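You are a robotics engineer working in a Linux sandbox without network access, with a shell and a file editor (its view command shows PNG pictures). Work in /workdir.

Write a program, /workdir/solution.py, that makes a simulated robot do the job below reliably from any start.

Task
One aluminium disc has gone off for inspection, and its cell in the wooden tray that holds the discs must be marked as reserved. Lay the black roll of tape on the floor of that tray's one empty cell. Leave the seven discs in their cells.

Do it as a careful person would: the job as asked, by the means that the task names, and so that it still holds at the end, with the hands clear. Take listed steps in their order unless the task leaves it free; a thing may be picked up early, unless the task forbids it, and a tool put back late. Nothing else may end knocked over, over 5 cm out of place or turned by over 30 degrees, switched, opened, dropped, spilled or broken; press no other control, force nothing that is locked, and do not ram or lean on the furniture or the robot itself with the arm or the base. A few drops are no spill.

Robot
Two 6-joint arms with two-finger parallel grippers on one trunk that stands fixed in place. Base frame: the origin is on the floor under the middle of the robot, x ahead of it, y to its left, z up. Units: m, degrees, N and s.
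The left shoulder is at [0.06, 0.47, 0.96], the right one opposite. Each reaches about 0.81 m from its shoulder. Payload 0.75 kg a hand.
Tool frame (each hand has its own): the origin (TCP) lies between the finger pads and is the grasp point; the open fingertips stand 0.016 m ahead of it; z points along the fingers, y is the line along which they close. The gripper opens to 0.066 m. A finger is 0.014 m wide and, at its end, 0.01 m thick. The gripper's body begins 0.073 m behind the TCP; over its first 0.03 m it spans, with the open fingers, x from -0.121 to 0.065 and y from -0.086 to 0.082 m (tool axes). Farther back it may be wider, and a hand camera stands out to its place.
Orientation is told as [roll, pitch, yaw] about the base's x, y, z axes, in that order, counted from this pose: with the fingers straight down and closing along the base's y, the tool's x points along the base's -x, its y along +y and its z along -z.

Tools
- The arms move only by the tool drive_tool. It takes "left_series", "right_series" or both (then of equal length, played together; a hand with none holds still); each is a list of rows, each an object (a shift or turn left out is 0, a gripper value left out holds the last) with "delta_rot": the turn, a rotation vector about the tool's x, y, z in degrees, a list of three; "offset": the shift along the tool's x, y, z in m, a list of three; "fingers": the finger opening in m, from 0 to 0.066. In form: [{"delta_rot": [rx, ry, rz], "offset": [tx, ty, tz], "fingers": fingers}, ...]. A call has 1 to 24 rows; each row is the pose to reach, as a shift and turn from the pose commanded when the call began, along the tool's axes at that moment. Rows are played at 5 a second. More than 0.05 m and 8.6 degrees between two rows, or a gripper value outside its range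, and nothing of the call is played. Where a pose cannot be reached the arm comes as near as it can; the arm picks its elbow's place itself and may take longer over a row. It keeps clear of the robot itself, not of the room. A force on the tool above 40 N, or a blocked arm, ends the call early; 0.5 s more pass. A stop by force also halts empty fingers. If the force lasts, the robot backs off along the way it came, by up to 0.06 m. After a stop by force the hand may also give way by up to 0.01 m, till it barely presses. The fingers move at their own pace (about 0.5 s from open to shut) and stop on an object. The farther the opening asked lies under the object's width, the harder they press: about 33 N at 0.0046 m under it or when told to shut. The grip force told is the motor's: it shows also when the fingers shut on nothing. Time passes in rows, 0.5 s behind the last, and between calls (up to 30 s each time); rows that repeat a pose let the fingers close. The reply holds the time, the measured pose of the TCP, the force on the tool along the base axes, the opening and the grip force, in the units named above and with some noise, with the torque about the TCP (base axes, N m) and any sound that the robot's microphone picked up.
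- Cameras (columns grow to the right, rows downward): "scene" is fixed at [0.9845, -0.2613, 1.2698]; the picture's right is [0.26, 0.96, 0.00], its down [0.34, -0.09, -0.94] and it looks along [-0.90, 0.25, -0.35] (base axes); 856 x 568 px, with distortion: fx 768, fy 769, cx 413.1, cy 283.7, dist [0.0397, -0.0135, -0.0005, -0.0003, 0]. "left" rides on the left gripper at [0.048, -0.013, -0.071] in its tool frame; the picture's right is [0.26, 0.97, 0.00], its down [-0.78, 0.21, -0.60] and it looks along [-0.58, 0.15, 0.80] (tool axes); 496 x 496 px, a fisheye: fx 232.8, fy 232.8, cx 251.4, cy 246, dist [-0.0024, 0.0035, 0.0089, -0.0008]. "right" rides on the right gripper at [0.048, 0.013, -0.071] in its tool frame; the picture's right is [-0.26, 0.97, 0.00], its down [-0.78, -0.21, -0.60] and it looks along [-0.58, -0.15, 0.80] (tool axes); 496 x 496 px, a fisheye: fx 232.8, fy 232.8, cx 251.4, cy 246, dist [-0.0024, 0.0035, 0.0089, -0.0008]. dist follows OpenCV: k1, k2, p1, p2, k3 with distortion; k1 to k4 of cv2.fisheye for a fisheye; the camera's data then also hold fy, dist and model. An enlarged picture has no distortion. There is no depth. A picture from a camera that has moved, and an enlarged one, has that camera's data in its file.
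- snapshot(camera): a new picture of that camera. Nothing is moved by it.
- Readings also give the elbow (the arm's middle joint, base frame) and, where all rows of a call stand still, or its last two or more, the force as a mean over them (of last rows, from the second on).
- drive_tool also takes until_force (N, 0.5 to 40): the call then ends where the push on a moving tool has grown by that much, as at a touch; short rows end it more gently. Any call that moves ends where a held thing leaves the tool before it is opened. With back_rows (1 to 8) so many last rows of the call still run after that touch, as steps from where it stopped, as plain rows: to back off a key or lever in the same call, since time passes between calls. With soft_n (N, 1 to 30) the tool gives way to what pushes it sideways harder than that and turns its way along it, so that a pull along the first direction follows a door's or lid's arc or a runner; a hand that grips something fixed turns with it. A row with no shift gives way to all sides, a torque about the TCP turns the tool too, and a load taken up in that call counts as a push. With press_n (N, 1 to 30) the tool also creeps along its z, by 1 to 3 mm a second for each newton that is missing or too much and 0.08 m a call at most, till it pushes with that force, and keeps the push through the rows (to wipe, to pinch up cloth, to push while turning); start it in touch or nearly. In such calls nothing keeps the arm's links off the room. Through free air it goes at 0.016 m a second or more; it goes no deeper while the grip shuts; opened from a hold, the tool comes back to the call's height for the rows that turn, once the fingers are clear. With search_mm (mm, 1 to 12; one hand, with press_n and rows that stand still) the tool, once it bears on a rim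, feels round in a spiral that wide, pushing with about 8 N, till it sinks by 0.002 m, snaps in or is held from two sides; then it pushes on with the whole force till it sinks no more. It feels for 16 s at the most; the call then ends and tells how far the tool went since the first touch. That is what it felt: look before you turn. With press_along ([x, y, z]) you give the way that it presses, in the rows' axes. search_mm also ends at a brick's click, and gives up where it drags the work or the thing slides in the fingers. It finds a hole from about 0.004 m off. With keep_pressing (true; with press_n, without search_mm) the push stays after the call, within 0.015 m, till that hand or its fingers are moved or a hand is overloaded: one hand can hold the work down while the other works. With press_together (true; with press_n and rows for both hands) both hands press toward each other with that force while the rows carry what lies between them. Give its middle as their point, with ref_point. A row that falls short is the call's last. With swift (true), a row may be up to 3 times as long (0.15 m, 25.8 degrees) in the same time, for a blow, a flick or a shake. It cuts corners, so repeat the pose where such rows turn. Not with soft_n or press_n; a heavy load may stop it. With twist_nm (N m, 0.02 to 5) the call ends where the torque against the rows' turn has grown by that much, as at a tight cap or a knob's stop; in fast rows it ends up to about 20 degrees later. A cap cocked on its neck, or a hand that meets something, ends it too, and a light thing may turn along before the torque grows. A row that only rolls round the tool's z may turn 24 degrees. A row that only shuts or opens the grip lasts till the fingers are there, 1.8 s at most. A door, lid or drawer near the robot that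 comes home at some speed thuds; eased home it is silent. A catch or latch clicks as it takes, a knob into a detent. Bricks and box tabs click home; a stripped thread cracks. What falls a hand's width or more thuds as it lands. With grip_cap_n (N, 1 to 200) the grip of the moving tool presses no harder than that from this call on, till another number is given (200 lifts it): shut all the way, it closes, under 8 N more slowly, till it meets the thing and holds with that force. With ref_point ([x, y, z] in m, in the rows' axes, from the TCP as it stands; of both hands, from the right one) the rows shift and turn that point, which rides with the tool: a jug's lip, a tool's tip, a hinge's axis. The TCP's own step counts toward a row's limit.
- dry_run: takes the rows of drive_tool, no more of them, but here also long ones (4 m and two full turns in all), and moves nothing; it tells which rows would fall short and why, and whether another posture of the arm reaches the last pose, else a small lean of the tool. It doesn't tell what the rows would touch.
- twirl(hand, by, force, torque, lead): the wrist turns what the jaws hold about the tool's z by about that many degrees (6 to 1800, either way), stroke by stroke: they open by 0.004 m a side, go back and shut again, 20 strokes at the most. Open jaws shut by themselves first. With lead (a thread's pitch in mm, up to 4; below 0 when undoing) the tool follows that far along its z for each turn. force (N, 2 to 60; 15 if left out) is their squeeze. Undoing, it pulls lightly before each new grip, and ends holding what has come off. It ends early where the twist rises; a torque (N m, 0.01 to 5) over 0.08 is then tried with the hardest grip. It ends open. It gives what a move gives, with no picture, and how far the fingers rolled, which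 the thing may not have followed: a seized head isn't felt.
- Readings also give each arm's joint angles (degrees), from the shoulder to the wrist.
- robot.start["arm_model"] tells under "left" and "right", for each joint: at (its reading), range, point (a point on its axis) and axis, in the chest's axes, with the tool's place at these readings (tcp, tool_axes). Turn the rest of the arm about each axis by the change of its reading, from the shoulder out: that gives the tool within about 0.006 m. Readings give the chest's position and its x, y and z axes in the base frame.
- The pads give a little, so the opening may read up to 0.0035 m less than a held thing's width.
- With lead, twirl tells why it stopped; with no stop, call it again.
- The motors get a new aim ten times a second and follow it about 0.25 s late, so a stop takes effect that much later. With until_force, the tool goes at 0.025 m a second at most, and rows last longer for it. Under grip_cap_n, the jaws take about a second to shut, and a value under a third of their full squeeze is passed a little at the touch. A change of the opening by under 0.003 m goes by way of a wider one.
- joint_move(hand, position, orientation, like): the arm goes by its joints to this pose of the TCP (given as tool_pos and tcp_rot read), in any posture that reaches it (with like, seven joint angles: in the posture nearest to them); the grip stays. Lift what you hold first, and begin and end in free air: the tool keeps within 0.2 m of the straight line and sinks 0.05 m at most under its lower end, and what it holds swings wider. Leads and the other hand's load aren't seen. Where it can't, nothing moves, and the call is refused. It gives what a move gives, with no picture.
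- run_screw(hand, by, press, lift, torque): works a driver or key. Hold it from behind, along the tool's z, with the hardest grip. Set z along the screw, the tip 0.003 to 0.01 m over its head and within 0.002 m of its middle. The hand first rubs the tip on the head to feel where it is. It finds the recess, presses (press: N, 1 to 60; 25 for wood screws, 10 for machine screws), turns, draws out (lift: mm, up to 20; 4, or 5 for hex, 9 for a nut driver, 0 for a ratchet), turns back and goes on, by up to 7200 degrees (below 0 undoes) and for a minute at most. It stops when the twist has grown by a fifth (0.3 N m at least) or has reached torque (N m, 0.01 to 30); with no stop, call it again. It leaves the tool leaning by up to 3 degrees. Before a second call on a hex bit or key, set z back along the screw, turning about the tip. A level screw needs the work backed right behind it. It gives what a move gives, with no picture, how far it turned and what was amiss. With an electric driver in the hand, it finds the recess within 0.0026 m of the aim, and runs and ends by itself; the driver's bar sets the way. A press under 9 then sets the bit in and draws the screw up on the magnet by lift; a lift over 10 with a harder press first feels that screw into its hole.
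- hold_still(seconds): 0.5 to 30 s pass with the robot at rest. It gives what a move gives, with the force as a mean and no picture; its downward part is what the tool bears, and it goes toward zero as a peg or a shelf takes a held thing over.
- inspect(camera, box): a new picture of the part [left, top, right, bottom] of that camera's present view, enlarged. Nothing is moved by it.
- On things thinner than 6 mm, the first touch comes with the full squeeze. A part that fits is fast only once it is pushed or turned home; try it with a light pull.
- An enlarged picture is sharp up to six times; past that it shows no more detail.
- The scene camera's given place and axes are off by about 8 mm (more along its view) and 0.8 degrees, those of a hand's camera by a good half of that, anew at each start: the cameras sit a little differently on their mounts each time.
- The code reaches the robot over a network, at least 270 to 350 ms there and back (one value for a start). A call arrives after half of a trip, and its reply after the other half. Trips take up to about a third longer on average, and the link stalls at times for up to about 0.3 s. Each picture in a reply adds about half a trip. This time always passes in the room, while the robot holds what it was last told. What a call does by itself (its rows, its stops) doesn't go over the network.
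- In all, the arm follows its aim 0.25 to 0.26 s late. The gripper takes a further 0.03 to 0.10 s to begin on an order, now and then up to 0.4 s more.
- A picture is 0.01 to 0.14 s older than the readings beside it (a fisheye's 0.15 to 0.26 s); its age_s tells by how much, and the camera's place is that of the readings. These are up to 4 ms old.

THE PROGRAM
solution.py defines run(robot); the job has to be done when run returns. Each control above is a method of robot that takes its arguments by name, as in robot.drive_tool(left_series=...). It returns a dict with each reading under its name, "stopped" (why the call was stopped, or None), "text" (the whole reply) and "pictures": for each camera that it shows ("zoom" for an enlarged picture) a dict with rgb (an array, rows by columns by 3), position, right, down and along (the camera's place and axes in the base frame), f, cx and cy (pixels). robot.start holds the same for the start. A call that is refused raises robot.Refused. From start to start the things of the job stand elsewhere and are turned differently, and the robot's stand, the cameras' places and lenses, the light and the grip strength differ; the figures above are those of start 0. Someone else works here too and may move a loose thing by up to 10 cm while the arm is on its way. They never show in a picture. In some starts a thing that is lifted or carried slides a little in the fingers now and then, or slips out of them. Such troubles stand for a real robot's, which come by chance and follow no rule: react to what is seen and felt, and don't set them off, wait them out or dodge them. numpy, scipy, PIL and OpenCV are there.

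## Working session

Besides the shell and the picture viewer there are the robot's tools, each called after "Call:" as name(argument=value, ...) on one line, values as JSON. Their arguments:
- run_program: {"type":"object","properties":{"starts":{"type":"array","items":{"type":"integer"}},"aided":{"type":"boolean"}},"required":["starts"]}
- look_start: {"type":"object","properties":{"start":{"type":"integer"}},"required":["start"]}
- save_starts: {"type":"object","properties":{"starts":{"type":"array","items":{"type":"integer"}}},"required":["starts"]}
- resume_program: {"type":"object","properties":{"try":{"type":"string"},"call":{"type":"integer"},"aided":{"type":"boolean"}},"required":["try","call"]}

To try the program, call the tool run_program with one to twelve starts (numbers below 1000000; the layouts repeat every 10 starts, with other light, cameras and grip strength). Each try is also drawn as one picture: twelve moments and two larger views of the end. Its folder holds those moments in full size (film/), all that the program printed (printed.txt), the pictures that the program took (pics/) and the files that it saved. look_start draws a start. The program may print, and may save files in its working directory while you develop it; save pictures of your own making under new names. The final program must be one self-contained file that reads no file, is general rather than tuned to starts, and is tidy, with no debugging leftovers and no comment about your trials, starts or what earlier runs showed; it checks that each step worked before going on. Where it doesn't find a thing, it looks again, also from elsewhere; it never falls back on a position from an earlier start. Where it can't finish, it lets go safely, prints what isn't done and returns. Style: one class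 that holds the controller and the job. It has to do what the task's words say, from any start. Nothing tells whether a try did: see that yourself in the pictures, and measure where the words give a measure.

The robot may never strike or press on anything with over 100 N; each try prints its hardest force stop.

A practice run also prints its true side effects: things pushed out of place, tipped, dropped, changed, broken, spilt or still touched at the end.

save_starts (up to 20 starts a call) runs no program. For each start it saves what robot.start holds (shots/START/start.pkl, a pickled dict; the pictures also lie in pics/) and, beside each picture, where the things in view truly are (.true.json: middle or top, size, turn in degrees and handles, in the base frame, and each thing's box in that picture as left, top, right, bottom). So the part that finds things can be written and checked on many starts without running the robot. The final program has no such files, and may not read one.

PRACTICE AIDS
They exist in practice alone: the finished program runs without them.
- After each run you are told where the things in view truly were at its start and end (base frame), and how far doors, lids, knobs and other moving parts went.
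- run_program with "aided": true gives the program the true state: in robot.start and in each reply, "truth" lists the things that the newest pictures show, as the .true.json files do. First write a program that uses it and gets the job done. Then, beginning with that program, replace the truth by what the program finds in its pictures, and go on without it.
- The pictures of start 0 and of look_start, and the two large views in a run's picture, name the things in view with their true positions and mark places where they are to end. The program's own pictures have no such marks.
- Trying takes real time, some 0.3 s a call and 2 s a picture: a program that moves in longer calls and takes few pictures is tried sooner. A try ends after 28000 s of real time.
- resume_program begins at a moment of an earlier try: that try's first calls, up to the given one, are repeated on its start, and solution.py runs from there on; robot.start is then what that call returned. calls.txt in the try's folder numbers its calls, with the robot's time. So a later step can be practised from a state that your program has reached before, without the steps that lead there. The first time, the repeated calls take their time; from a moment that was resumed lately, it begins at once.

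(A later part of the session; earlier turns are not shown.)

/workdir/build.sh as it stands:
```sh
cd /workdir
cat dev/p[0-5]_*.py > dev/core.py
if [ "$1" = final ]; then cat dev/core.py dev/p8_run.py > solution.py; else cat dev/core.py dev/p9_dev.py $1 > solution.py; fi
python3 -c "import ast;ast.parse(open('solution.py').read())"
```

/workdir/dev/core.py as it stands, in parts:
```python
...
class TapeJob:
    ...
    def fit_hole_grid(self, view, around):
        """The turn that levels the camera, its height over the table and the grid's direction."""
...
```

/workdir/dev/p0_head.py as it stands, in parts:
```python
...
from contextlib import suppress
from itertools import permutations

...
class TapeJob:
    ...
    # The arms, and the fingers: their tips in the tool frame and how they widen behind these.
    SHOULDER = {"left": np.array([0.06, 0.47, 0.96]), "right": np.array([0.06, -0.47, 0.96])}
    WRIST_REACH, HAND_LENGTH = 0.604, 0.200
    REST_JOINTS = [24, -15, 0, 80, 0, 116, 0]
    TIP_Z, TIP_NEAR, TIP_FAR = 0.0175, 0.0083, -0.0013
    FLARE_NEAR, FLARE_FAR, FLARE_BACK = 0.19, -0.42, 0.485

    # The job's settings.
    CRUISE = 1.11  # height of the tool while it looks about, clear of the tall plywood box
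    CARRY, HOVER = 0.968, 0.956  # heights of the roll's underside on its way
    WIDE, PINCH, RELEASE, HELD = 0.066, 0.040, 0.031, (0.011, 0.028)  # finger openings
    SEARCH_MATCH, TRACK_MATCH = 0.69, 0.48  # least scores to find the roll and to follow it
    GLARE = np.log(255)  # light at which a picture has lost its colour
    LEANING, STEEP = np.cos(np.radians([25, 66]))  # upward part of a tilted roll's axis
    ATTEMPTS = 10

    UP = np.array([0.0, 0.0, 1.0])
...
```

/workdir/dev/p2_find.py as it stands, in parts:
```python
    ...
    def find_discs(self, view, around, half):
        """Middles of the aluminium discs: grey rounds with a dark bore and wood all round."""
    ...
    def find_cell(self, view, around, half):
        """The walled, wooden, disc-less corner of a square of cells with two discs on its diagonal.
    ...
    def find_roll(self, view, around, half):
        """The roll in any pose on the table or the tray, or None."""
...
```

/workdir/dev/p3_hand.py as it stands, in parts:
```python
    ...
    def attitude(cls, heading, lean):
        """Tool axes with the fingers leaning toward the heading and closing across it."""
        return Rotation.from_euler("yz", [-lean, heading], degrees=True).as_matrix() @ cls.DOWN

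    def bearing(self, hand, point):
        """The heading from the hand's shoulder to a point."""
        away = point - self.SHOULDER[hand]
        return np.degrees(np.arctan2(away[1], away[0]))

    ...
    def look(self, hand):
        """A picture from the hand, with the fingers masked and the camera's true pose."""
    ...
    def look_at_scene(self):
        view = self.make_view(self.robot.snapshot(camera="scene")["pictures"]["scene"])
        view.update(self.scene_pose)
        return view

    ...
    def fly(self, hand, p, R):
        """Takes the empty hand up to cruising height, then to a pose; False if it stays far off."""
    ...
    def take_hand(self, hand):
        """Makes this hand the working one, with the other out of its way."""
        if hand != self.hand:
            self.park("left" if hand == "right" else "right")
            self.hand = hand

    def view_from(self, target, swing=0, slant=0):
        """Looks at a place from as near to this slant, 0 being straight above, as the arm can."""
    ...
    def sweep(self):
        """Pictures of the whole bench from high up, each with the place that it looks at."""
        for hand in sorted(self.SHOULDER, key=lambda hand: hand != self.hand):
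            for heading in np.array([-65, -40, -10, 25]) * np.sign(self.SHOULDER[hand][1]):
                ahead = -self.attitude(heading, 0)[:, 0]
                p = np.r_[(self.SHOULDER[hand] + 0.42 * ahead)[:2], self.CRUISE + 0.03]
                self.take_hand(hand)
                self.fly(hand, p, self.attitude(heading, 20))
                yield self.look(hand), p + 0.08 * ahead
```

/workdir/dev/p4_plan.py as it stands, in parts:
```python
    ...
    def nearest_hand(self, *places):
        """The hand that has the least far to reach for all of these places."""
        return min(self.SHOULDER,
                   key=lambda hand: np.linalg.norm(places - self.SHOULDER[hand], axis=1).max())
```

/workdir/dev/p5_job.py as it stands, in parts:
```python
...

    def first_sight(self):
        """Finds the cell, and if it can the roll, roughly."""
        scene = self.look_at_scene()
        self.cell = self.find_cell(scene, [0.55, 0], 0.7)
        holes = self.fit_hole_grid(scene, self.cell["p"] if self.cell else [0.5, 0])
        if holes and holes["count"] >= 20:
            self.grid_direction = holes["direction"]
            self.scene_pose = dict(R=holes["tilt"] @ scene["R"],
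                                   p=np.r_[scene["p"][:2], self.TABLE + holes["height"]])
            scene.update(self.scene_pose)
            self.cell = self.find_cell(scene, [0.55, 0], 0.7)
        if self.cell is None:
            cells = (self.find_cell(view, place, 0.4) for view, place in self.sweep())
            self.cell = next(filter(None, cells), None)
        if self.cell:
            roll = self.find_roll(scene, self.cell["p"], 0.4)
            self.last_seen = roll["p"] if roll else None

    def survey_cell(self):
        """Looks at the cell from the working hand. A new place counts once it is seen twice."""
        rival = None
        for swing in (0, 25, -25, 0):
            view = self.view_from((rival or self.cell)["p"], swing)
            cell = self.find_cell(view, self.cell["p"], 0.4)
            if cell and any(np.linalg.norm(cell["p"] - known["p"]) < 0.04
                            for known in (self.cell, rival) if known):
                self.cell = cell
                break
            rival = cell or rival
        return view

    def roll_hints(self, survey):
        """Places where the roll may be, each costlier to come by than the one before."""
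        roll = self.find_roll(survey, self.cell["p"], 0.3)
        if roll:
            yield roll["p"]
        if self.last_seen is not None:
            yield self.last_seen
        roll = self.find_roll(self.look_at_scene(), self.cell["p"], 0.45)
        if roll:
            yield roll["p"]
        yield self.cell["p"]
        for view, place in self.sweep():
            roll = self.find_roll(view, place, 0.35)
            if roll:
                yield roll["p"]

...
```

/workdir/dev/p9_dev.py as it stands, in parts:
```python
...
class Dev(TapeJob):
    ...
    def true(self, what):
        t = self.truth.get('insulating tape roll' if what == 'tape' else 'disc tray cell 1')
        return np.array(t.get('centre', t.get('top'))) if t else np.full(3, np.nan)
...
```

```bash
cd /workdir; python3 - <<'E'
def sub(f,a,b):
    s=open(f).read(); assert s.count(a)==1,(f,a,s.count(a)); open(f,'w').write(s.replace(a,b))
f='dev/p3_hand.py'
sub(f,'''        """Pictures of the whole bench from high up, each with the place that it looks at."""''','''        """Pictures of the whole bench from high up."""''')
sub(f,'''                self.fly(hand, p, self.attitude(heading, 20))
                yield self.look(hand), p + 0.08 * ahead''','''                self.fly(hand, p, self.attitude(heading, 35))
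                yield self.look(hand)''')
sub(f,'0.42 * ahead','0.45 * ahead')
f='dev/p5_job.py'
sub(f,'''            cells = (self.find_cell(view, place, 0.4) for view, place in self.sweep())
''','''            cells = (self.find_cell(view, [0.55, 0], 0.7) for view in self.sweep())
''')
sub(f,'''        for view, place in self.sweep():
            roll = self.find_roll(view, place, 0.35)
''','''        for view in self.sweep():
            roll = self.find_roll(view, self.cell["p"], 0.4)
''')
E
cat > dev/x_sweep.py <<'E'

def x_job(self):
    self.first_sight()
    a = b = ''
    for view in self.sweep():
        c = self.find_cell(view, [0.55, 0], 0.7); r = self.find_roll(view, self.cell['p'], 0.4)
        a += '-' if not c else str(len(c['places'])) if np.linalg.norm(c['p'] - self.true('cell')) < .04 else 'X'
        b += '-' if not r else 'r' if np.linalg.norm(r['p'] - self.true('tape')) < .05 else 'X'
    print('TIP', a, b)
Dev.do_job = x_job
E
sh build.sh dev/x_sweep.py
```

```text
(no output)
```

Call:
run_program(starts=[200,201,222,203,204,225,206,207,38,219], aided=true)

```text
start 200: the program ran to its end; ended at 64 s after 21 calls; force stops 0; side effects: none; picture: runs/031_start200/film.png
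truly, at the start (base frame, m): insulating tape roll middle [0.355, -0.042, 0.909], turned 111.0 degrees; disc tray cell 1 top [0.471, -0.139, 0.928], turned -45.0 degrees; aluminium disc middle [0.554, -0.222, 0.937], turned -45.0 degrees; plywood disc middle [0.511, 0.115, 0.912], turned -45.0 degrees; aluminium disc middle [0.552, -0.057, 0.937], turned -5.0 degrees; aluminium disc middle [0.636, -0.141, 0.937], turned -5.0 degrees; aluminium disc middle [0.634, 0.024, 0.937], turned 35.0 degrees; disc tray middle [0.635, -0.058, 0.92], turned -45.0 degrees; plywood box middle [0.621, 0.218, 0.975], turned -45.0 degrees; aluminium disc middle [0.717, -0.059, 0.937], turned 35.0 degrees
truly, at the end (base frame, m): insulating tape roll middle [0.355, -0.042, 0.909], turned 111.0 degrees; disc tray cell 1 top [0.471, -0.139, 0.928], turned -45.0 degrees; aluminium disc middle [0.554, -0.222, 0.937], turned -45.0 degrees; plywood box middle [0.621, 0.218, 0.975], turned -45.0 degrees
TIP -----5-- rr--rr-- | Done: the roll of tape lies on the floor of the empty cell.

start 201: the program ran to its end; ended at 63 s after 20 calls; force stops 0; side effects: none; picture: runs/031_start201/film.png
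truly, at the start (base frame, m): insulating tape roll middle [0.399, 0.071, 0.909], turned -53.0 degrees; disc tray cell 1 top [0.555, -0.054, 0.928], turned -45.0 degrees; plywood disc middle [0.595, 0.199, 0.912], turned -45.0 degrees; aluminium disc middle [0.636, 0.027, 0.937], turned -5.0 degrees; aluminium disc middle [0.639, -0.138, 0.937], turned -45.0 degrees; plywood box middle [0.705, 0.302, 0.975], turned -45.0 degrees; aluminium disc middle [0.718, 0.108, 0.937], turned 35.0 degrees
truly, at the end (base frame, m): insulating tape roll middle [0.399, 0.071, 0.909], turned -53.0 degrees; disc tray cell 1 top [0.555, -0.054, 0.928], turned -45.0 degrees
TIP -5--45-- rr--rr-- | Done: the roll of tape lies on the floor of the empty cell.

start 222: the program ran to its end; ended at 66 s after 22 calls; force stops 0; side effects: none; picture: runs/031_start222/film.png
truly, at the start (base frame, m): insulating tape roll middle [0.355, -0.003, 0.909], turned -44.0 degrees; disc tray cell 1 top [0.475, -0.134, 0.928], turned -45.0 degrees; aluminium disc middle [0.559, -0.218, 0.937], turned -45.0 degrees; plywood disc middle [0.515, 0.12, 0.912], turned -45.0 degrees; aluminium disc middle [0.556, -0.053, 0.937], turned -5.0 degrees; aluminium disc middle [0.64, -0.136, 0.937], turned -5.0 degrees; aluminium disc middle [0.638, 0.028, 0.937], turned 35.0 degrees; disc tray middle [0.639, -0.054, 0.92], turned -45.0 degrees; plywood box middle [0.625, 0.222, 0.975], turned -45.0 degrees
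truly, at the end (base frame, m): insulating tape roll middle [0.355, -0.003, 0.909], turned -44.0 degrees; disc tray cell 1 top [0.475, -0.134, 0.928], turned -45.0 degrees; aluminium disc middle [0.559, -0.218, 0.937], turned -45.0 degrees; plywood box middle [0.625, 0.222, 0.975], turned -45.0 degrees; plywood disc middle [0.515, 0.12, 0.912], turned -45.0 degrees
TIP 54--67-- rr--rr-- | Done: the roll of tape lies on the floor of the empty cell.

start 203: the program ran to its end; ended at 65 s after 21 calls; force stops 0; side effects: none; picture: runs/031_start203/film.png
truly, at the start (base frame, m): insulating tape roll middle [0.383, -0.001, 0.909], turned -102.0 degrees; disc tray cell 1 top [0.516, -0.093, 0.928], turned -45.0 degrees; plywood disc middle [0.556, 0.161, 0.912], turned -45.0 degrees; aluminium disc middle [0.598, -0.012, 0.937], turned -5.0 degrees; aluminium disc middle [0.6, -0.177, 0.937], turned -45.0 degrees; aluminium disc middle [0.679, 0.069, 0.937], turned 35.0 degrees; disc tray middle [0.68, -0.013, 0.92], turned -45.0 degrees; aluminium disc middle [0.681, -0.095, 0.937], turned -5.0 degrees
truly, at the end (base frame, m): insulating tape roll middle [0.383, -0.001, 0.909], turned -102.0 degrees; disc tray cell 1 top [0.516, -0.093, 0.928], turned -45.0 degrees; plywood disc middle [0.556, 0.161, 0.912], turned -45.0 degrees
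TIP 36--46-- rr--rr-- | Done: the roll of tape lies on the floor of the empty cell.

start 204: the program ran to its end; ended at 63 s after 20 calls; force stops 0; side effects: none; picture: runs/031_start204/film.png
truly, at the start (base frame, m): insulating tape roll middle [0.482, 0.055, 0.909], turned 98.0 degrees; disc tray cell 1 top [0.544, -0.066, 0.928], turned -45.0 degrees; plywood disc middle [0.584, 0.188, 0.912], turned -45.0 degrees; aluminium disc middle [0.627, -0.149, 0.937], turned -45.0 degrees; aluminium disc middle [0.625, 0.016, 0.937], turned -5.0 degrees
truly, at the end (base frame, m): insulating tape roll middle [0.482, 0.055, 0.909], turned 98.0 degrees; disc tray cell 1 top [0.544, -0.066, 0.928], turned -45.0 degrees
TIP -5--35-- rr--rr-- | Done: the roll of tape lies on the floor of the empty cell.

start 225: the program ran to its end; ended at 64 s after 20 calls; force stops 0; side effects: none; picture: runs/031_start225/film.png
truly, at the start (base frame, m): insulating tape roll middle [0.546, 0.13, 0.909], turned 1.0 degrees; disc tray cell 1 top [0.606, -0.004, 0.928], turned -45.0 degrees; plywood disc middle [0.646, 0.25, 0.912], turned -45.0 degrees; aluminium disc middle [0.687, 0.078, 0.937], turned -5.0 degrees
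truly, at the end (base frame, m): insulating tape roll middle [0.546, 0.13, 0.909], turned 1.0 degrees; disc tray cell 1 top [0.606, -0.004, 0.928], turned -45.0 degrees
TIP 443--44- rrr-rr-- | Done: the roll of tape lies on the floor of the empty cell.

start 206: the program ran to its end; ended at 62 s after 21 calls; force stops 0; side effects: none; picture: runs/031_start206/film.png
truly, at the start (base frame, m): insulating tape roll middle [0.477, -0.218, 0.909], turned 128.0 degrees; disc tray cell 1 top [0.566, -0.114, 0.928], turned -45.0 degrees; plywood disc middle [0.607, 0.14, 0.912], turned -45.0 degrees; aluminium disc middle [0.65, -0.197, 0.937], turned -45.0 degrees; aluminium disc middle [0.648, -0.032, 0.937], turned -5.0 degrees
truly, at the end (base frame, m): insulating tape roll middle [0.477, -0.218, 0.909], turned 128.0 degrees; disc tray cell 1 top [0.566, -0.114, 0.928], turned -45.0 degrees
TIP -5--655- rr---rr- | Done: the roll of tape lies on the floor of the empty cell.

start 207: the program ran to its end; ended at 65 s after 21 calls; force stops 0; side effects: none; picture: runs/031_start207/film.png
truly, at the start (base frame, m): insulating tape roll middle [0.426, -0.005, 0.909], turned -45.0 degrees; disc tray cell 1 top [0.559, -0.121, 0.928], turned -45.0 degrees; plywood disc middle [0.6, 0.133, 0.912], turned -45.0 degrees; aluminium disc middle [0.641, -0.04, 0.937], turned -5.0 degrees; aluminium disc middle [0.643, -0.204, 0.937], turned -45.0 degrees
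truly, at the end (base frame, m): insulating tape roll middle [0.426, -0.005, 0.909], turned -45.0 degrees; disc tray cell 1 top [0.559, -0.121, 0.928], turned -45.0 degrees
TIP ----556- rr--rr-- | Done: the roll of tape lies on the floor of the empty cell.

start 38: the program ran to its end; ended at 62 s after 21 calls; force stops 0; side effects: none; picture: runs/031_start38/film.png
truly, at the start (base frame, m): insulating tape roll middle [0.269, -0.055, 0.909], turned 54.0 degrees; disc tray cell 1 top [0.518, -0.092, 0.928], turned -45.0 degrees; aluminium disc middle [0.601, -0.175, 0.937], turned -45.0 degrees; plywood disc middle [0.558, 0.162, 0.912], turned -45.0 degrees; aluminium disc middle [0.599, -0.011, 0.937], turned -5.0 degrees; aluminium disc middle [0.682, -0.094, 0.937], turned -5.0 degrees; aluminium disc middle [0.68, 0.071, 0.937], turned 35.0 degrees; disc tray middle [0.682, -0.011, 0.92], turned -45.0 degrees; plywood box middle [0.668, 0.264, 0.975], turned -45.0 degrees
truly, at the end (base frame, m): insulating tape roll middle [0.269, -0.055, 0.909], turned 54.0 degrees; disc tray cell 1 top [0.518, -0.092, 0.928], turned -45.0 degrees
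TIP ----35-- rr--r--- | Done: the roll of tape lies on the floor of the empty cell.

start 219: the program crashed; ended at 51 s after 21 calls; force stops 0; side effects: none; picture: runs/031_start219/film.png
truly, at the start (base frame, m): insulating tape roll middle [0.327, 0.239, 0.909], turned -58.0 degrees; disc tray cell 1 top [0.481, 0.253, 0.928], turned 0.0 degrees; plywood disc middle [0.33, 0.461, 0.912], turned 0.0 degrees; aluminium disc middle [0.481, 0.368, 0.937], turned 40.0 degrees; aluminium disc middle [0.481, 0.483, 0.937], turned 80.0 degrees; plywood box middle [0.335, 0.611, 0.975], turned 0.0 degrees; disc tray middle [0.54, 0.426, 0.92], turned 0.0 degrees; aluminium disc middle [0.599, 0.253, 0.937], turned 0.0 degrees; aluminium disc middle [0.599, 0.368, 0.937], turned 40.0 degrees; aluminium disc middle [0.481, 0.598, 0.937], turned 120.0 degrees; aluminium disc middle [0.599, 0.483, 0.937], turned 80.0 degrees
truly, at the end (base frame, m): insulating tape roll middle [0.327, 0.239, 0.909], turned -58.0 degrees; disc tray cell 1 top [0.481, 0.253, 0.928], turned 0.0 degrees; plywood disc middle [0.33, 0.461, 0.912], turned 0.0 degrees; aluminium disc middle [0.481, 0.368, 0.937], turned 40.0 degrees; plywood box middle [0.335, 0.611, 0.975], turned 0.0 degrees; aluminium disc middle [0.481, 0.483, 0.937], turned 80.0 degrees; disc tray middle [0.54, 0.426, 0.92], turned 0.0 degrees; aluminium disc middle [0.481, 0.598, 0.937], turned 120.0 degrees; aluminium disc middle [0.599, 0.368, 0.937], turned 40.0 degrees; aluminium disc middle [0.599, 0.483, 0.937], turned 80.0 degrees; aluminium disc middle [0.599, 0.253, 0.937], turned 0.0 degrees
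Traceback (most recent call last):
  File "solution.py", line 1211, in run
    Dev(robot).run()
    ~~~~~~~~~~~~~~^^
  File "solution.py", line 1111, in run
    failure = self.do_job()
  File "solution.py", line 1219, in x_job
    c = self.find_cell(view, [0.55, 0], 0.7); r = self.find_roll(view, self.cell['p'], 0.4)
                                                                       ~~~~~~~~~^^^^^
TypeError: 'NoneType' object is not subscriptable
```

```bash
cd /workdir; python3 - <<'E'
def sub(f,a,b):
    s=open(f).read(); assert s.count(a)==1,(f,a,s.count(a)); open(f,'w').write(s.replace(a,b))
f='dev/p3_hand.py'
sub(f,'self.attitude(heading, 35))','self.attitude(heading, 25))')
sub(f,'0.45 * ahead','0.42 * ahead')
f='dev/p0_head.py'
sub(f,'from itertools import permutations','from itertools import chain, permutations')
sub(f,'''    CRUISE = 1.11 ''','''    BENCH = ([0.55, 0], 0.7)  # middle and half the width of the square in which to seek the tray
    CRUISE = 1.11 ''')
f='dev/p5_job.py'
s=open(f).read()
a=s.index('    def first_sight('); b=s.index('    def survey_cell(')
s=s[:a]+'''    def first_sight(self):
        """Levels the scene camera and finds the cell, and if it can the roll, roughly."""
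        scene = self.look_at_scene()
        cell = self.find_cell(scene, *self.BENCH)
        holes = self.fit_hole_grid(scene, cell["p"] if cell else self.BENCH[0])
        if holes and holes["count"] >= 20:
            self.grid_direction = holes["direction"]
            self.scene_pose = dict(R=holes["tilt"] @ scene["R"],
                                   p=np.r_[scene["p"][:2], self.TABLE + holes["height"]])
            scene.update(self.scene_pose)
        cells = (self.find_cell(view, *self.BENCH) for view in self.tray_views(scene))
        self.cell = next(filter(None, cells), cell)
        if self.cell:
            roll = self.find_roll(scene, self.cell["p"], 0.4)
            self.last_seen = roll["p"] if roll else None

    def tray_views(self, scene):
        """The scene's and a sweep's pictures, each followed by looks at its nearest discs."""
        for view in chain([scene], self.sweep()):
            yield view
            for disc in sorted(self.find_discs(view, *self.BENCH), key=np.linalg.norm)[:2]:
                place = np.r_[disc, self.DISC_TOP]
                self.take_hand(self.nearest_hand(place))
                inward = self.attitude(self.bearing(self.hand, place), 0)[:, 0]
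                yield self.view_from(place + 0.06 * inward)

'''+s[b:]
open(f,'w').write(s)
E
cat > dev/x_sweep.py <<'E'

def x_job(self):
    self.first_sight()
    a = ''
    scene = self.look_at_scene()
    for view in self.tray_views(scene):
        c = self.find_cell(view, *self.BENCH)
        kind = 'S' if view is scene else 'd' if abs(view['tool'][0][2] - self.CRUISE) < .015 else 'w'
        a += kind + ('-' if not c else str(len(c['places'])) if np.linalg.norm(c['p'] - self.true('cell')) < .04 else 'X')
        if len(a) > 22: break
    print('TIP', a)
Dev.do_job = x_job
E
sh build.sh dev/x_sweep.py
```

```text
(no output)
```

Call:
run_program(starts=[200,222,204,225,206,38,219,209], aided=true)

```text
start 200: the program ran to its end; ended at 63 s after 27 calls; force stops 0; side effects: none; picture: runs/032_start200/film.png
truly, at the start (base frame, m): insulating tape roll middle [0.355, -0.042, 0.909], turned 111.0 degrees; disc tray cell 1 top [0.471, -0.139, 0.928], turned -45.0 degrees; aluminium disc middle [0.554, -0.222, 0.937], turned -45.0 degrees; plywood disc middle [0.511, 0.115, 0.912], turned -45.0 degrees; aluminium disc middle [0.552, -0.057, 0.937], turned -5.0 degrees; aluminium disc middle [0.636, -0.141, 0.937], turned -5.0 degrees; aluminium disc middle [0.634, 0.024, 0.937], turned 35.0 degrees; disc tray middle [0.635, -0.058, 0.92], turned -45.0 degrees; plywood box middle [0.621, 0.218, 0.975], turned -45.0 degrees; aluminium disc middle [0.717, -0.059, 0.937], turned 35.0 degrees
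truly, at the end (base frame, m): insulating tape roll middle [0.355, -0.042, 0.909], turned 111.0 degrees; disc tray cell 1 top [0.471, -0.139, 0.928], turned -45.0 degrees; aluminium disc middle [0.554, -0.222, 0.937], turned -45.0 degrees
TIP S3d7d5d4d7d4w6d7d4w-d7d5 | Done: the roll of tape lies on the floor of the empty cell.

start 222: the program ran to its end; ended at 97 s after 35 calls; force stops 0; side effects: none; picture: runs/032_start222/film.png
truly, at the start (base frame, m): insulating tape roll middle [0.355, -0.003, 0.909], turned -44.0 degrees; disc tray cell 1 top [0.475, -0.134, 0.928], turned -45.0 degrees; aluminium disc middle [0.559, -0.218, 0.937], turned -45.0 degrees; plywood disc middle [0.515, 0.12, 0.912], turned -45.0 degrees; aluminium disc middle [0.556, -0.053, 0.937], turned -5.0 degrees; aluminium disc middle [0.64, -0.136, 0.937], turned -5.0 degrees; aluminium disc middle [0.638, 0.028, 0.937], turned 35.0 degrees; disc tray middle [0.639, -0.054, 0.92], turned -45.0 degrees; plywood box middle [0.625, 0.222, 0.975], turned -45.0 degrees
truly, at the end (base frame, m): insulating tape roll middle [0.355, -0.003, 0.909], turned -44.0 degrees; disc tray cell 1 top [0.475, -0.134, 0.928], turned -45.0 degrees; aluminium disc middle [0.559, -0.218, 0.937], turned -45.0 degrees; plywood box middle [0.625, 0.222, 0.975], turned -45.0 degrees; plywood disc middle [0.515, 0.12, 0.912], turned -45.0 degrees
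TIP S-d7dXw-d4d-w-d6d-w-d7dX | Done: the roll of tape lies on the floor of the empty cell.

start 204: the program ran to its end; ended at 87 s after 31 calls; force stops 0; side effects: none; picture: runs/032_start204/film.png
truly, at the start (base frame, m): insulating tape roll middle [0.482, 0.055, 0.909], turned 98.0 degrees; disc tray cell 1 top [0.544, -0.066, 0.928], turned -45.0 degrees; plywood disc middle [0.584, 0.188, 0.912], turned -45.0 degrees; aluminium disc middle [0.627, -0.149, 0.937], turned -45.0 degrees; aluminium disc middle [0.625, 0.016, 0.937], turned -5.0 degrees
truly, at the end (base frame, m): insulating tape roll middle [0.482, 0.055, 0.909], turned 98.0 degrees; disc tray cell 1 top [0.544, -0.066, 0.928], turned -45.0 degrees; plywood disc middle [0.584, 0.188, 0.912], turned -45.0 degrees
TIP S2d5d4w-d7w5w5d6d4w2d6d4 | Done: the roll of tape lies on the floor of the empty cell.

start 225: the program ran to its end; ended at 94 s after 32 calls; force stops 0; side effects: none; picture: runs/032_start225/film.png
truly, at the start (base frame, m): insulating tape roll middle [0.546, 0.13, 0.909], turned 1.0 degrees; disc tray cell 1 top [0.606, -0.004, 0.928], turned -45.0 degrees; plywood disc middle [0.646, 0.25, 0.912], turned -45.0 degrees; aluminium disc middle [0.687, 0.078, 0.937], turned -5.0 degrees
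truly, at the end (base frame, m): insulating tape roll middle [0.546, 0.13, 0.909], turned 1.0 degrees; disc tray cell 1 top [0.606, -0.004, 0.928], turned -45.0 degrees
TIP S6d6d4w-d6w3d5d4w-d4w-w- | Done: the roll of tape lies on the floor of the empty cell.

start 206: the program ran to its end; ended at 67 s after 29 calls; force stops 0; side effects: none; picture: runs/032_start206/film.png
truly, at the start (base frame, m): insulating tape roll middle [0.477, -0.218, 0.909], turned 128.0 degrees; disc tray cell 1 top [0.566, -0.114, 0.928], turned -45.0 degrees; plywood disc middle [0.607, 0.14, 0.912], turned -45.0 degrees; aluminium disc middle [0.65, -0.197, 0.937], turned -45.0 degrees; aluminium disc middle [0.648, -0.032, 0.937], turned -5.0 degrees
truly, at the end (base frame, m): insulating tape roll middle [0.477, -0.218, 0.909], turned 128.0 degrees; disc tray cell 1 top [0.566, -0.114, 0.928], turned -45.0 degrees
TIP S4d7d4w4d7d4w6d7d4w3d7d7 | Done: the roll of tape lies on the floor of the empty cell.

start 38: the program ran to its end; ended at 68 s after 29 calls; force stops 0; side effects: none; picture: runs/032_start38/film.png
truly, at the start (base frame, m): insulating tape roll middle [0.269, -0.055, 0.909], turned 54.0 degrees; disc tray cell 1 top [0.518, -0.092, 0.928], turned -45.0 degrees; aluminium disc middle [0.601, -0.175, 0.937], turned -45.0 degrees; plywood disc middle [0.558, 0.162, 0.912], turned -45.0 degrees; aluminium disc middle [0.599, -0.011, 0.937], turned -5.0 degrees; aluminium disc middle [0.682, -0.094, 0.937], turned -5.0 degrees; aluminium disc middle [0.68, 0.071, 0.937], turned 35.0 degrees; disc tray middle [0.682, -0.011, 0.92], turned -45.0 degrees; plywood box middle [0.668, 0.264, 0.975], turned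 -45.0 degrees
truly, at the end (base frame, m): insulating tape roll middle [0.269, -0.055, 0.909], turned 54.0 degrees; disc tray cell 1 top [0.518, -0.092, 0.928], turned -45.0 degrees
TIP S6d7d4w-d4d-w5d7d4w4d6d4 | Done: the roll of tape lies on the floor of the empty cell.

start 219: the program ran to its end; ended at 82 s after 34 calls; force stops 0; side effects: none; picture: runs/032_start219/film.png
truly, at the start (base frame, m): insulating tape roll middle [0.327, 0.239, 0.909], turned -58.0 degrees; disc tray cell 1 top [0.481, 0.253, 0.928], turned 0.0 degrees; plywood disc middle [0.33, 0.461, 0.912], turned 0.0 degrees; aluminium disc middle [0.481, 0.368, 0.937], turned 40.0 degrees; aluminium disc middle [0.481, 0.483, 0.937], turned 80.0 degrees; plywood box middle [0.335, 0.611, 0.975], turned 0.0 degrees; disc tray middle [0.54, 0.426, 0.92], turned 0.0 degrees; aluminium disc middle [0.599, 0.253, 0.937], turned 0.0 degrees; aluminium disc middle [0.599, 0.368, 0.937], turned 40.0 degrees; aluminium disc middle [0.481, 0.598, 0.937], turned 120.0 degrees; aluminium disc middle [0.599, 0.483, 0.937], turned 80.0 degrees
truly, at the end (base frame, m): insulating tape roll middle [0.327, 0.239, 0.909], turned -58.0 degrees; disc tray cell 1 top [0.481, 0.253, 0.928], turned 0.0 degrees; plywood disc middle [0.33, 0.461, 0.912], turned 0.0 degrees; aluminium disc middle [0.481, 0.368, 0.937], turned 40.0 degrees; plywood box middle [0.335, 0.611, 0.975], turned 0.0 degrees; aluminium disc middle [0.481, 0.483, 0.937], turned 80.0 degrees; disc tray middle [0.54, 0.426, 0.92], turned 0.0 degrees; aluminium disc middle [0.481, 0.598, 0.937], turned 120.0 degrees; aluminium disc middle [0.599, 0.368, 0.937], turned 40.0 degrees; aluminium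 disc middle [0.599, 0.483, 0.937], turned 80.0 degrees; aluminium disc middle [0.599, 0.253, 0.937], turned 0.0 degrees
TIP S-w-d-w-d4w3d6d5w7w6d4d- | Done: the roll of tape lies on the floor of the empty cell.

start 209: the program ran to its end; ended at 63 s after 26 calls; force stops 0; side effects: none; picture: runs/032_start209/film.png
truly, at the start (base frame, m): insulating tape roll middle [0.327, 0.239, 0.909], turned -58.0 degrees; disc tray cell 1 top [0.481, 0.253, 0.928], turned 0.0 degrees; plywood disc middle [0.33, 0.461, 0.912], turned 0.0 degrees; aluminium disc middle [0.481, 0.368, 0.937], turned 40.0 degrees; aluminium disc middle [0.481, 0.483, 0.937], turned 80.0 degrees; plywood box middle [0.335, 0.611, 0.975], turned 0.0 degrees; disc tray middle [0.54, 0.426, 0.92], turned 0.0 degrees; aluminium disc middle [0.481, 0.598, 0.937], turned 120.0 degrees; aluminium disc middle [0.599, 0.368, 0.937], turned 40.0 degrees; aluminium disc middle [0.599, 0.483, 0.937], turned 80.0 degrees; aluminium disc middle [0.599, 0.253, 0.937], turned 0.0 degrees; aluminium disc middle [0.599, 0.598, 0.937], turned 120.0 degrees
truly, at the end (base frame, m): insulating tape roll middle [0.327, 0.239, 0.909], turned -58.0 degrees; disc tray cell 1 top [0.481, 0.253, 0.928], turned 0.0 degrees; plywood disc middle [0.33, 0.461, 0.912], turned 0.0 degrees; aluminium disc middle [0.481, 0.368, 0.937], turned 40.0 degrees; plywood box middle [0.335, 0.611, 0.975], turned 0.0 degrees; aluminium disc middle [0.481, 0.483, 0.937], turned 80.0 degrees; disc tray middle [0.54, 0.426, 0.92], turned 0.0 degrees; aluminium disc middle [0.481, 0.598, 0.937], turned 120.0 degrees; aluminium disc middle [0.599, 0.368, 0.937], turned 40.0 degrees; aluminium disc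 middle [0.599, 0.483, 0.937], turned 80.0 degrees; aluminium disc middle [0.599, 0.253, 0.937], turned 0.0 degrees
TIP S3d-d4w-d4w4d6d4w7d-d4w- | Done: the roll of tape lies on the floor of the empty cell.
```

```bash
cd /workdir; ls; ls dev; wc -l dev/p*.py; cat runs/032_start222/log.txt | head -100
```

```text
base.py
build.sh
dev
dev_bak1
dev_bak2
dev_bak3
final_v1.py
fing.py
geo.py
m1.png
m2.png
m3.png
mont.py
o1
o2
pics
runs
shots
solution.py
start0
t.png
walls.pkl
core.py
ends.py
lib.py
p0_head.py
p1_cam.py
p2_find.py
p3_hand.py
p4_plan.py
p5_job.py
p8_run.py
p9_dev.py
pics.py
show.py
t_cell.py
t_crop.py
t_force.py
t_gloss.py
t_grasps.py
t_hand.py
t_hold.py
t_hold2.py
t_map.py
t_map2.py
t_obs.py
t_scene.py
t_slip.py
t_track.py
t_walls.py
t_wood.py
v_scene.py
x_blind.py
x_drop.py
x_drop2.py
x_fall.py
x_grasp.py
x_grasp2.py
x_lift.py
x_rim.py
x_stuck.py
x_sweep.py
   44 dev/p0_head.py
  146 dev/p1_cam.py
  231 dev/p2_find.py
  273 dev/p3_hand.py
  169 dev/p4_plan.py
  269 dev/p5_job.py
    4 dev/p8_run.py
   90 dev/p9_dev.py
    8 dev/pics.py
 1234 total
FIND cell radial None
FIND cell radial None
  drive #2 l 4.5 by [-15.  29.  20.] err [ 2.  -2.9 -9.4] 0.9 F [5.8, -11.8, 3.8] w 0.066 mg 31 
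  drive #3 l 7.7 by [  6. 302.  99.] err [0.7 4.3 1.7] 1.3 F [8.5, -4.7, 6.0] w 0.066 mg 102 
  drive #4 r 10.7 by [192.  33.  18.] err [-3.1 -1.7  2.6] 0.3 F [-16.4, -11.3, -8.7] w 0.066 mg 46 
LOOK v00 #5 right True tool [ 0.5   -0.138  1.11 ] E [-0.7 -0.2 -0.6] dz -1.8 lens [ 0.7  4.6 -0.9] 0.57 TAPE [0.355, -0.003, 0.909] 0
FIND cell fisheye (array([ 0.474, -0.137,  0.928]), 'err', array([-1.2, -3.1,  0. ]), 'sc', 1.0, 7)
FIND roll radial (array([ 0.373, -0.012,  0.909]), 'err', array([18.4, -8.8,  0.5]), 'sc', 0.71, True, array([0., 0., 1.]))
FIND cell radial None
LOOK v01 #7 right True tool [ 0.501 -0.138  1.112] E [-0.4 -0.5 -0.5] dz -1.5 lens [ 0.7  4.6 -0.9] 0.57 TAPE [0.355, -0.003, 0.909] 0
FIND cell fisheye (array([ 0.476, -0.137,  0.928]), 'err', array([ 0.5, -2.9,  0. ]), 'sc', 1.0, 7)
  drive #8 r 21.9 by [-220. -232.   89.] err [ 8.5  4.7 -4. ] 0.6 F [10.3, 5.5, 11.1] w 0.066 mg 99 
  drive #9 l 25.8 by [ 276. -268.  -92.] err [-1.6  1.1  7.4] 0.5 F [-19.4, 12.5, -10.0] w 0.066 mg 28 
LOOK v02 #10 left False tool [0.553 0.108 1.117] E [0. 0. 0.] dz 0.0 lens [0. 0. 0.] 0.0 TAPE [0.355, -0.003, 0.909] 0
FIND cell fisheye (array([0.724, 0.123, 0.928]), 'err', array([249. , 257.3,   0. ]), 'sc', 0.82, 6)
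  drive #11 l 30.9 by [-316.  -19.   23.] err [  0.4  -5.9 -14.9] 1.0 F [7.0, -15.0, 6.5] w 0.066 mg 116 
LOOK v03 #12 left True tool [0.237 0.084 1.128] E [ 1.6 -1.  -1.5] dz 3.2 lens [  0.1 -10.1   2.4] 0.69 TAPE [0.355, -0.003, 0.909] 0
FIND cell fisheye None
  drive #13 l 36.7 by [ 42. 286.  72.] err [-4.2  6.   4.2] 1.4 F [-3.7, 0.4, -10.4] w 0.066 mg 103 
  drive #14 r 39.5 by [226. 113. -86.] err [-6.3 -5.   2.9] 0.4 F [-17.6, -8.0, -9.6] w 0.066 mg 40 
LOOK v04 #15 right True tool [ 0.506 -0.259  1.114] E [-0.9 -0.7 -0.9] dz -0.6 lens [ 0.7  4.6 -0.7] 0.7 TAPE [0.355, -0.003, 0.909] 0
FIND cell fisheye (array([ 0.477, -0.138,  0.928]), 'err', array([ 1.6, -3.8,  0. ]), 'sc', 1.0, 4)
  drive #16 r 44.6 by [-226. -111.   86.] err [ 7.3  2.7 -4.6] 0.8 F [10.6, 6.7, 10.0] w 0.066 mg 101 
  drive #17 l 48.3 by [ 261. -257.  -96.] err [-0.8  2.  -0.9] 0.7 F [-15.6, 11.6, -7.8] w 0.066 mg 49 
LOOK v05 #18 left False tool [0.536 0.122 1.109] E [ 1.6 -1.  -1.5] dz 3.2 lens [  0.1 -10.1   2.4] 0.72 TAPE [0.355, -0.003, 0.909] 0
FIND cell fisheye None
  drive #19 l 53.1 by [-154.   78.   31.] err [ 5.5 -4.3 -8.9] 0.2 F [12.9, -9.4, 6.8] w 0.066 mg 112 
LOOK v06 #20 left True tool [0.386 0.196 1.131] E [ 1.5 -0.9 -1.5] dz 3.2 lens [  0.1 -10.1   2.4] 0.76 TAPE [0.355, -0.003, 0.909] 0
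FIND cell fisheye None
  drive #21 l 58.0 by [150. -77. -21.] err [-4.4  3.6  7.5] 0.4 F [-16.6, 10.8, -8.3] w 0.066 mg 50 
LOOK v07 #22 left True tool [0.532 0.122 1.117] E [ 1.3 -2.1 -1.9] dz 2.4 lens [  0.1 -10.1   2.4] 0.76 TAPE [0.355, -0.003, 0.909] 0
FIND cell fisheye (array([ 0.478, -0.144,  0.928]), 'err', array([ 3.2, -9.6,  0. ]), 'sc', 1.0, 6)
  drive #23 l 63.3 by [-253.  248.   83.] err [ 2.6 -5.1 -2.4] 0.6 F [10.5, -6.4, 9.9] w 0.066 mg 101 
  drive #24 r 66.9 by [307. 218. -85.] err [ 0.6 -2.4  1.3] 0.7 F [-19.4, -12.9, -9.2] w 0.066 mg 38 
LOOK v08 #25 right False tool [ 0.593 -0.154  1.111] E [-0.9 -0.7 -0.9] dz -0.6 lens [ 0.7  4.6 -0.7] 0.71 TAPE [0.355, -0.003, 0.909] 0
FIND cell fisheye None
  drive #26 r 72.6 by [-313. -217.   89.] err [ 1.9  3.  -7.5] 1.0 F [10.7, 7.3, 9.7] w 0.066 mg 107 
  drive #27 l 75.0 by [192.  31. -57.] err [-2.2  4.1  7. ] 0.5 F [-5.7, -0.3, -0.7] w 0.066 mg 104 
LOOK v09 #28 left False tool [0.471 0.401 1.147] E [ 1.3 -2.1 -1.9] dz 2.4 lens [  0.1 -10.1   2.4] 0.76 TAPE [0.355, -0.003, 0.909] 0
FIND cell fisheye None
  drive #29 l 79.8 by [-191.  -31.   53.] err [  4.5  -6.4 -10. ] 1.1 F [1.4, 1.1, -7.6] w 0.066 mg 104 
  drive #30 r 83.0 by [215. 235. -82.] err [-2.8 -6.9  5.6] 1.0 F [-15.5, -13.0, -9.4] w 0.066 mg 45 
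LOOK v10 #31 right True tool [ 0.493 -0.14   1.114] E [-0.7 -0.2 -0.6] dz -1.6 lens [ 0.7  4.6 -0.7] 0.71 TAPE [0.355, -0.003, 0.909] 0
FIND cell fisheye (array([ 0.474, -0.137,  0.928]), 'err', array([-1.2, -3. ,  0. ]), 'sc', 1.0, 7)
  drive #32 r 87.9 by [-213. -231.   85.] err [ 5.8  4.3 -8.7] 0.9 F [10.3, 6.2, 10.0] w 0.066 mg 106 
  drive #33 l 91.6 by [ 265. -252.  -82.] err [0.8 2.9 6. ] 0.6 F [-17.1, 13.3, -9.2] w 0.066 mg 31 
LOOK v11 #34 left False tool [0.549 0.114 1.116] E [ 1.3 -2.1 -1.9] dz 2.4 lens [  0.1 -10.1   2.4] 0.76 TAPE [0.355, -0.003, 0.909] 0
FIND cell fisheye (array([0.728, 0.102, 0.928]), 'err', array([253.4, 235.8,   0. ]), 'sc', 0.8, 6)
TIP S-d7dXw-d4d-w-d6d-w-d7dX
  drive #35 l 96.7 by [-269.  256.   84.] err [ 3.7  0.1 -2.8] 0.6 F [10.2, -6.7, 9.0] w 0.066 mg 102 
Done: the roll of tape lies on the floor of the empty cell.
```

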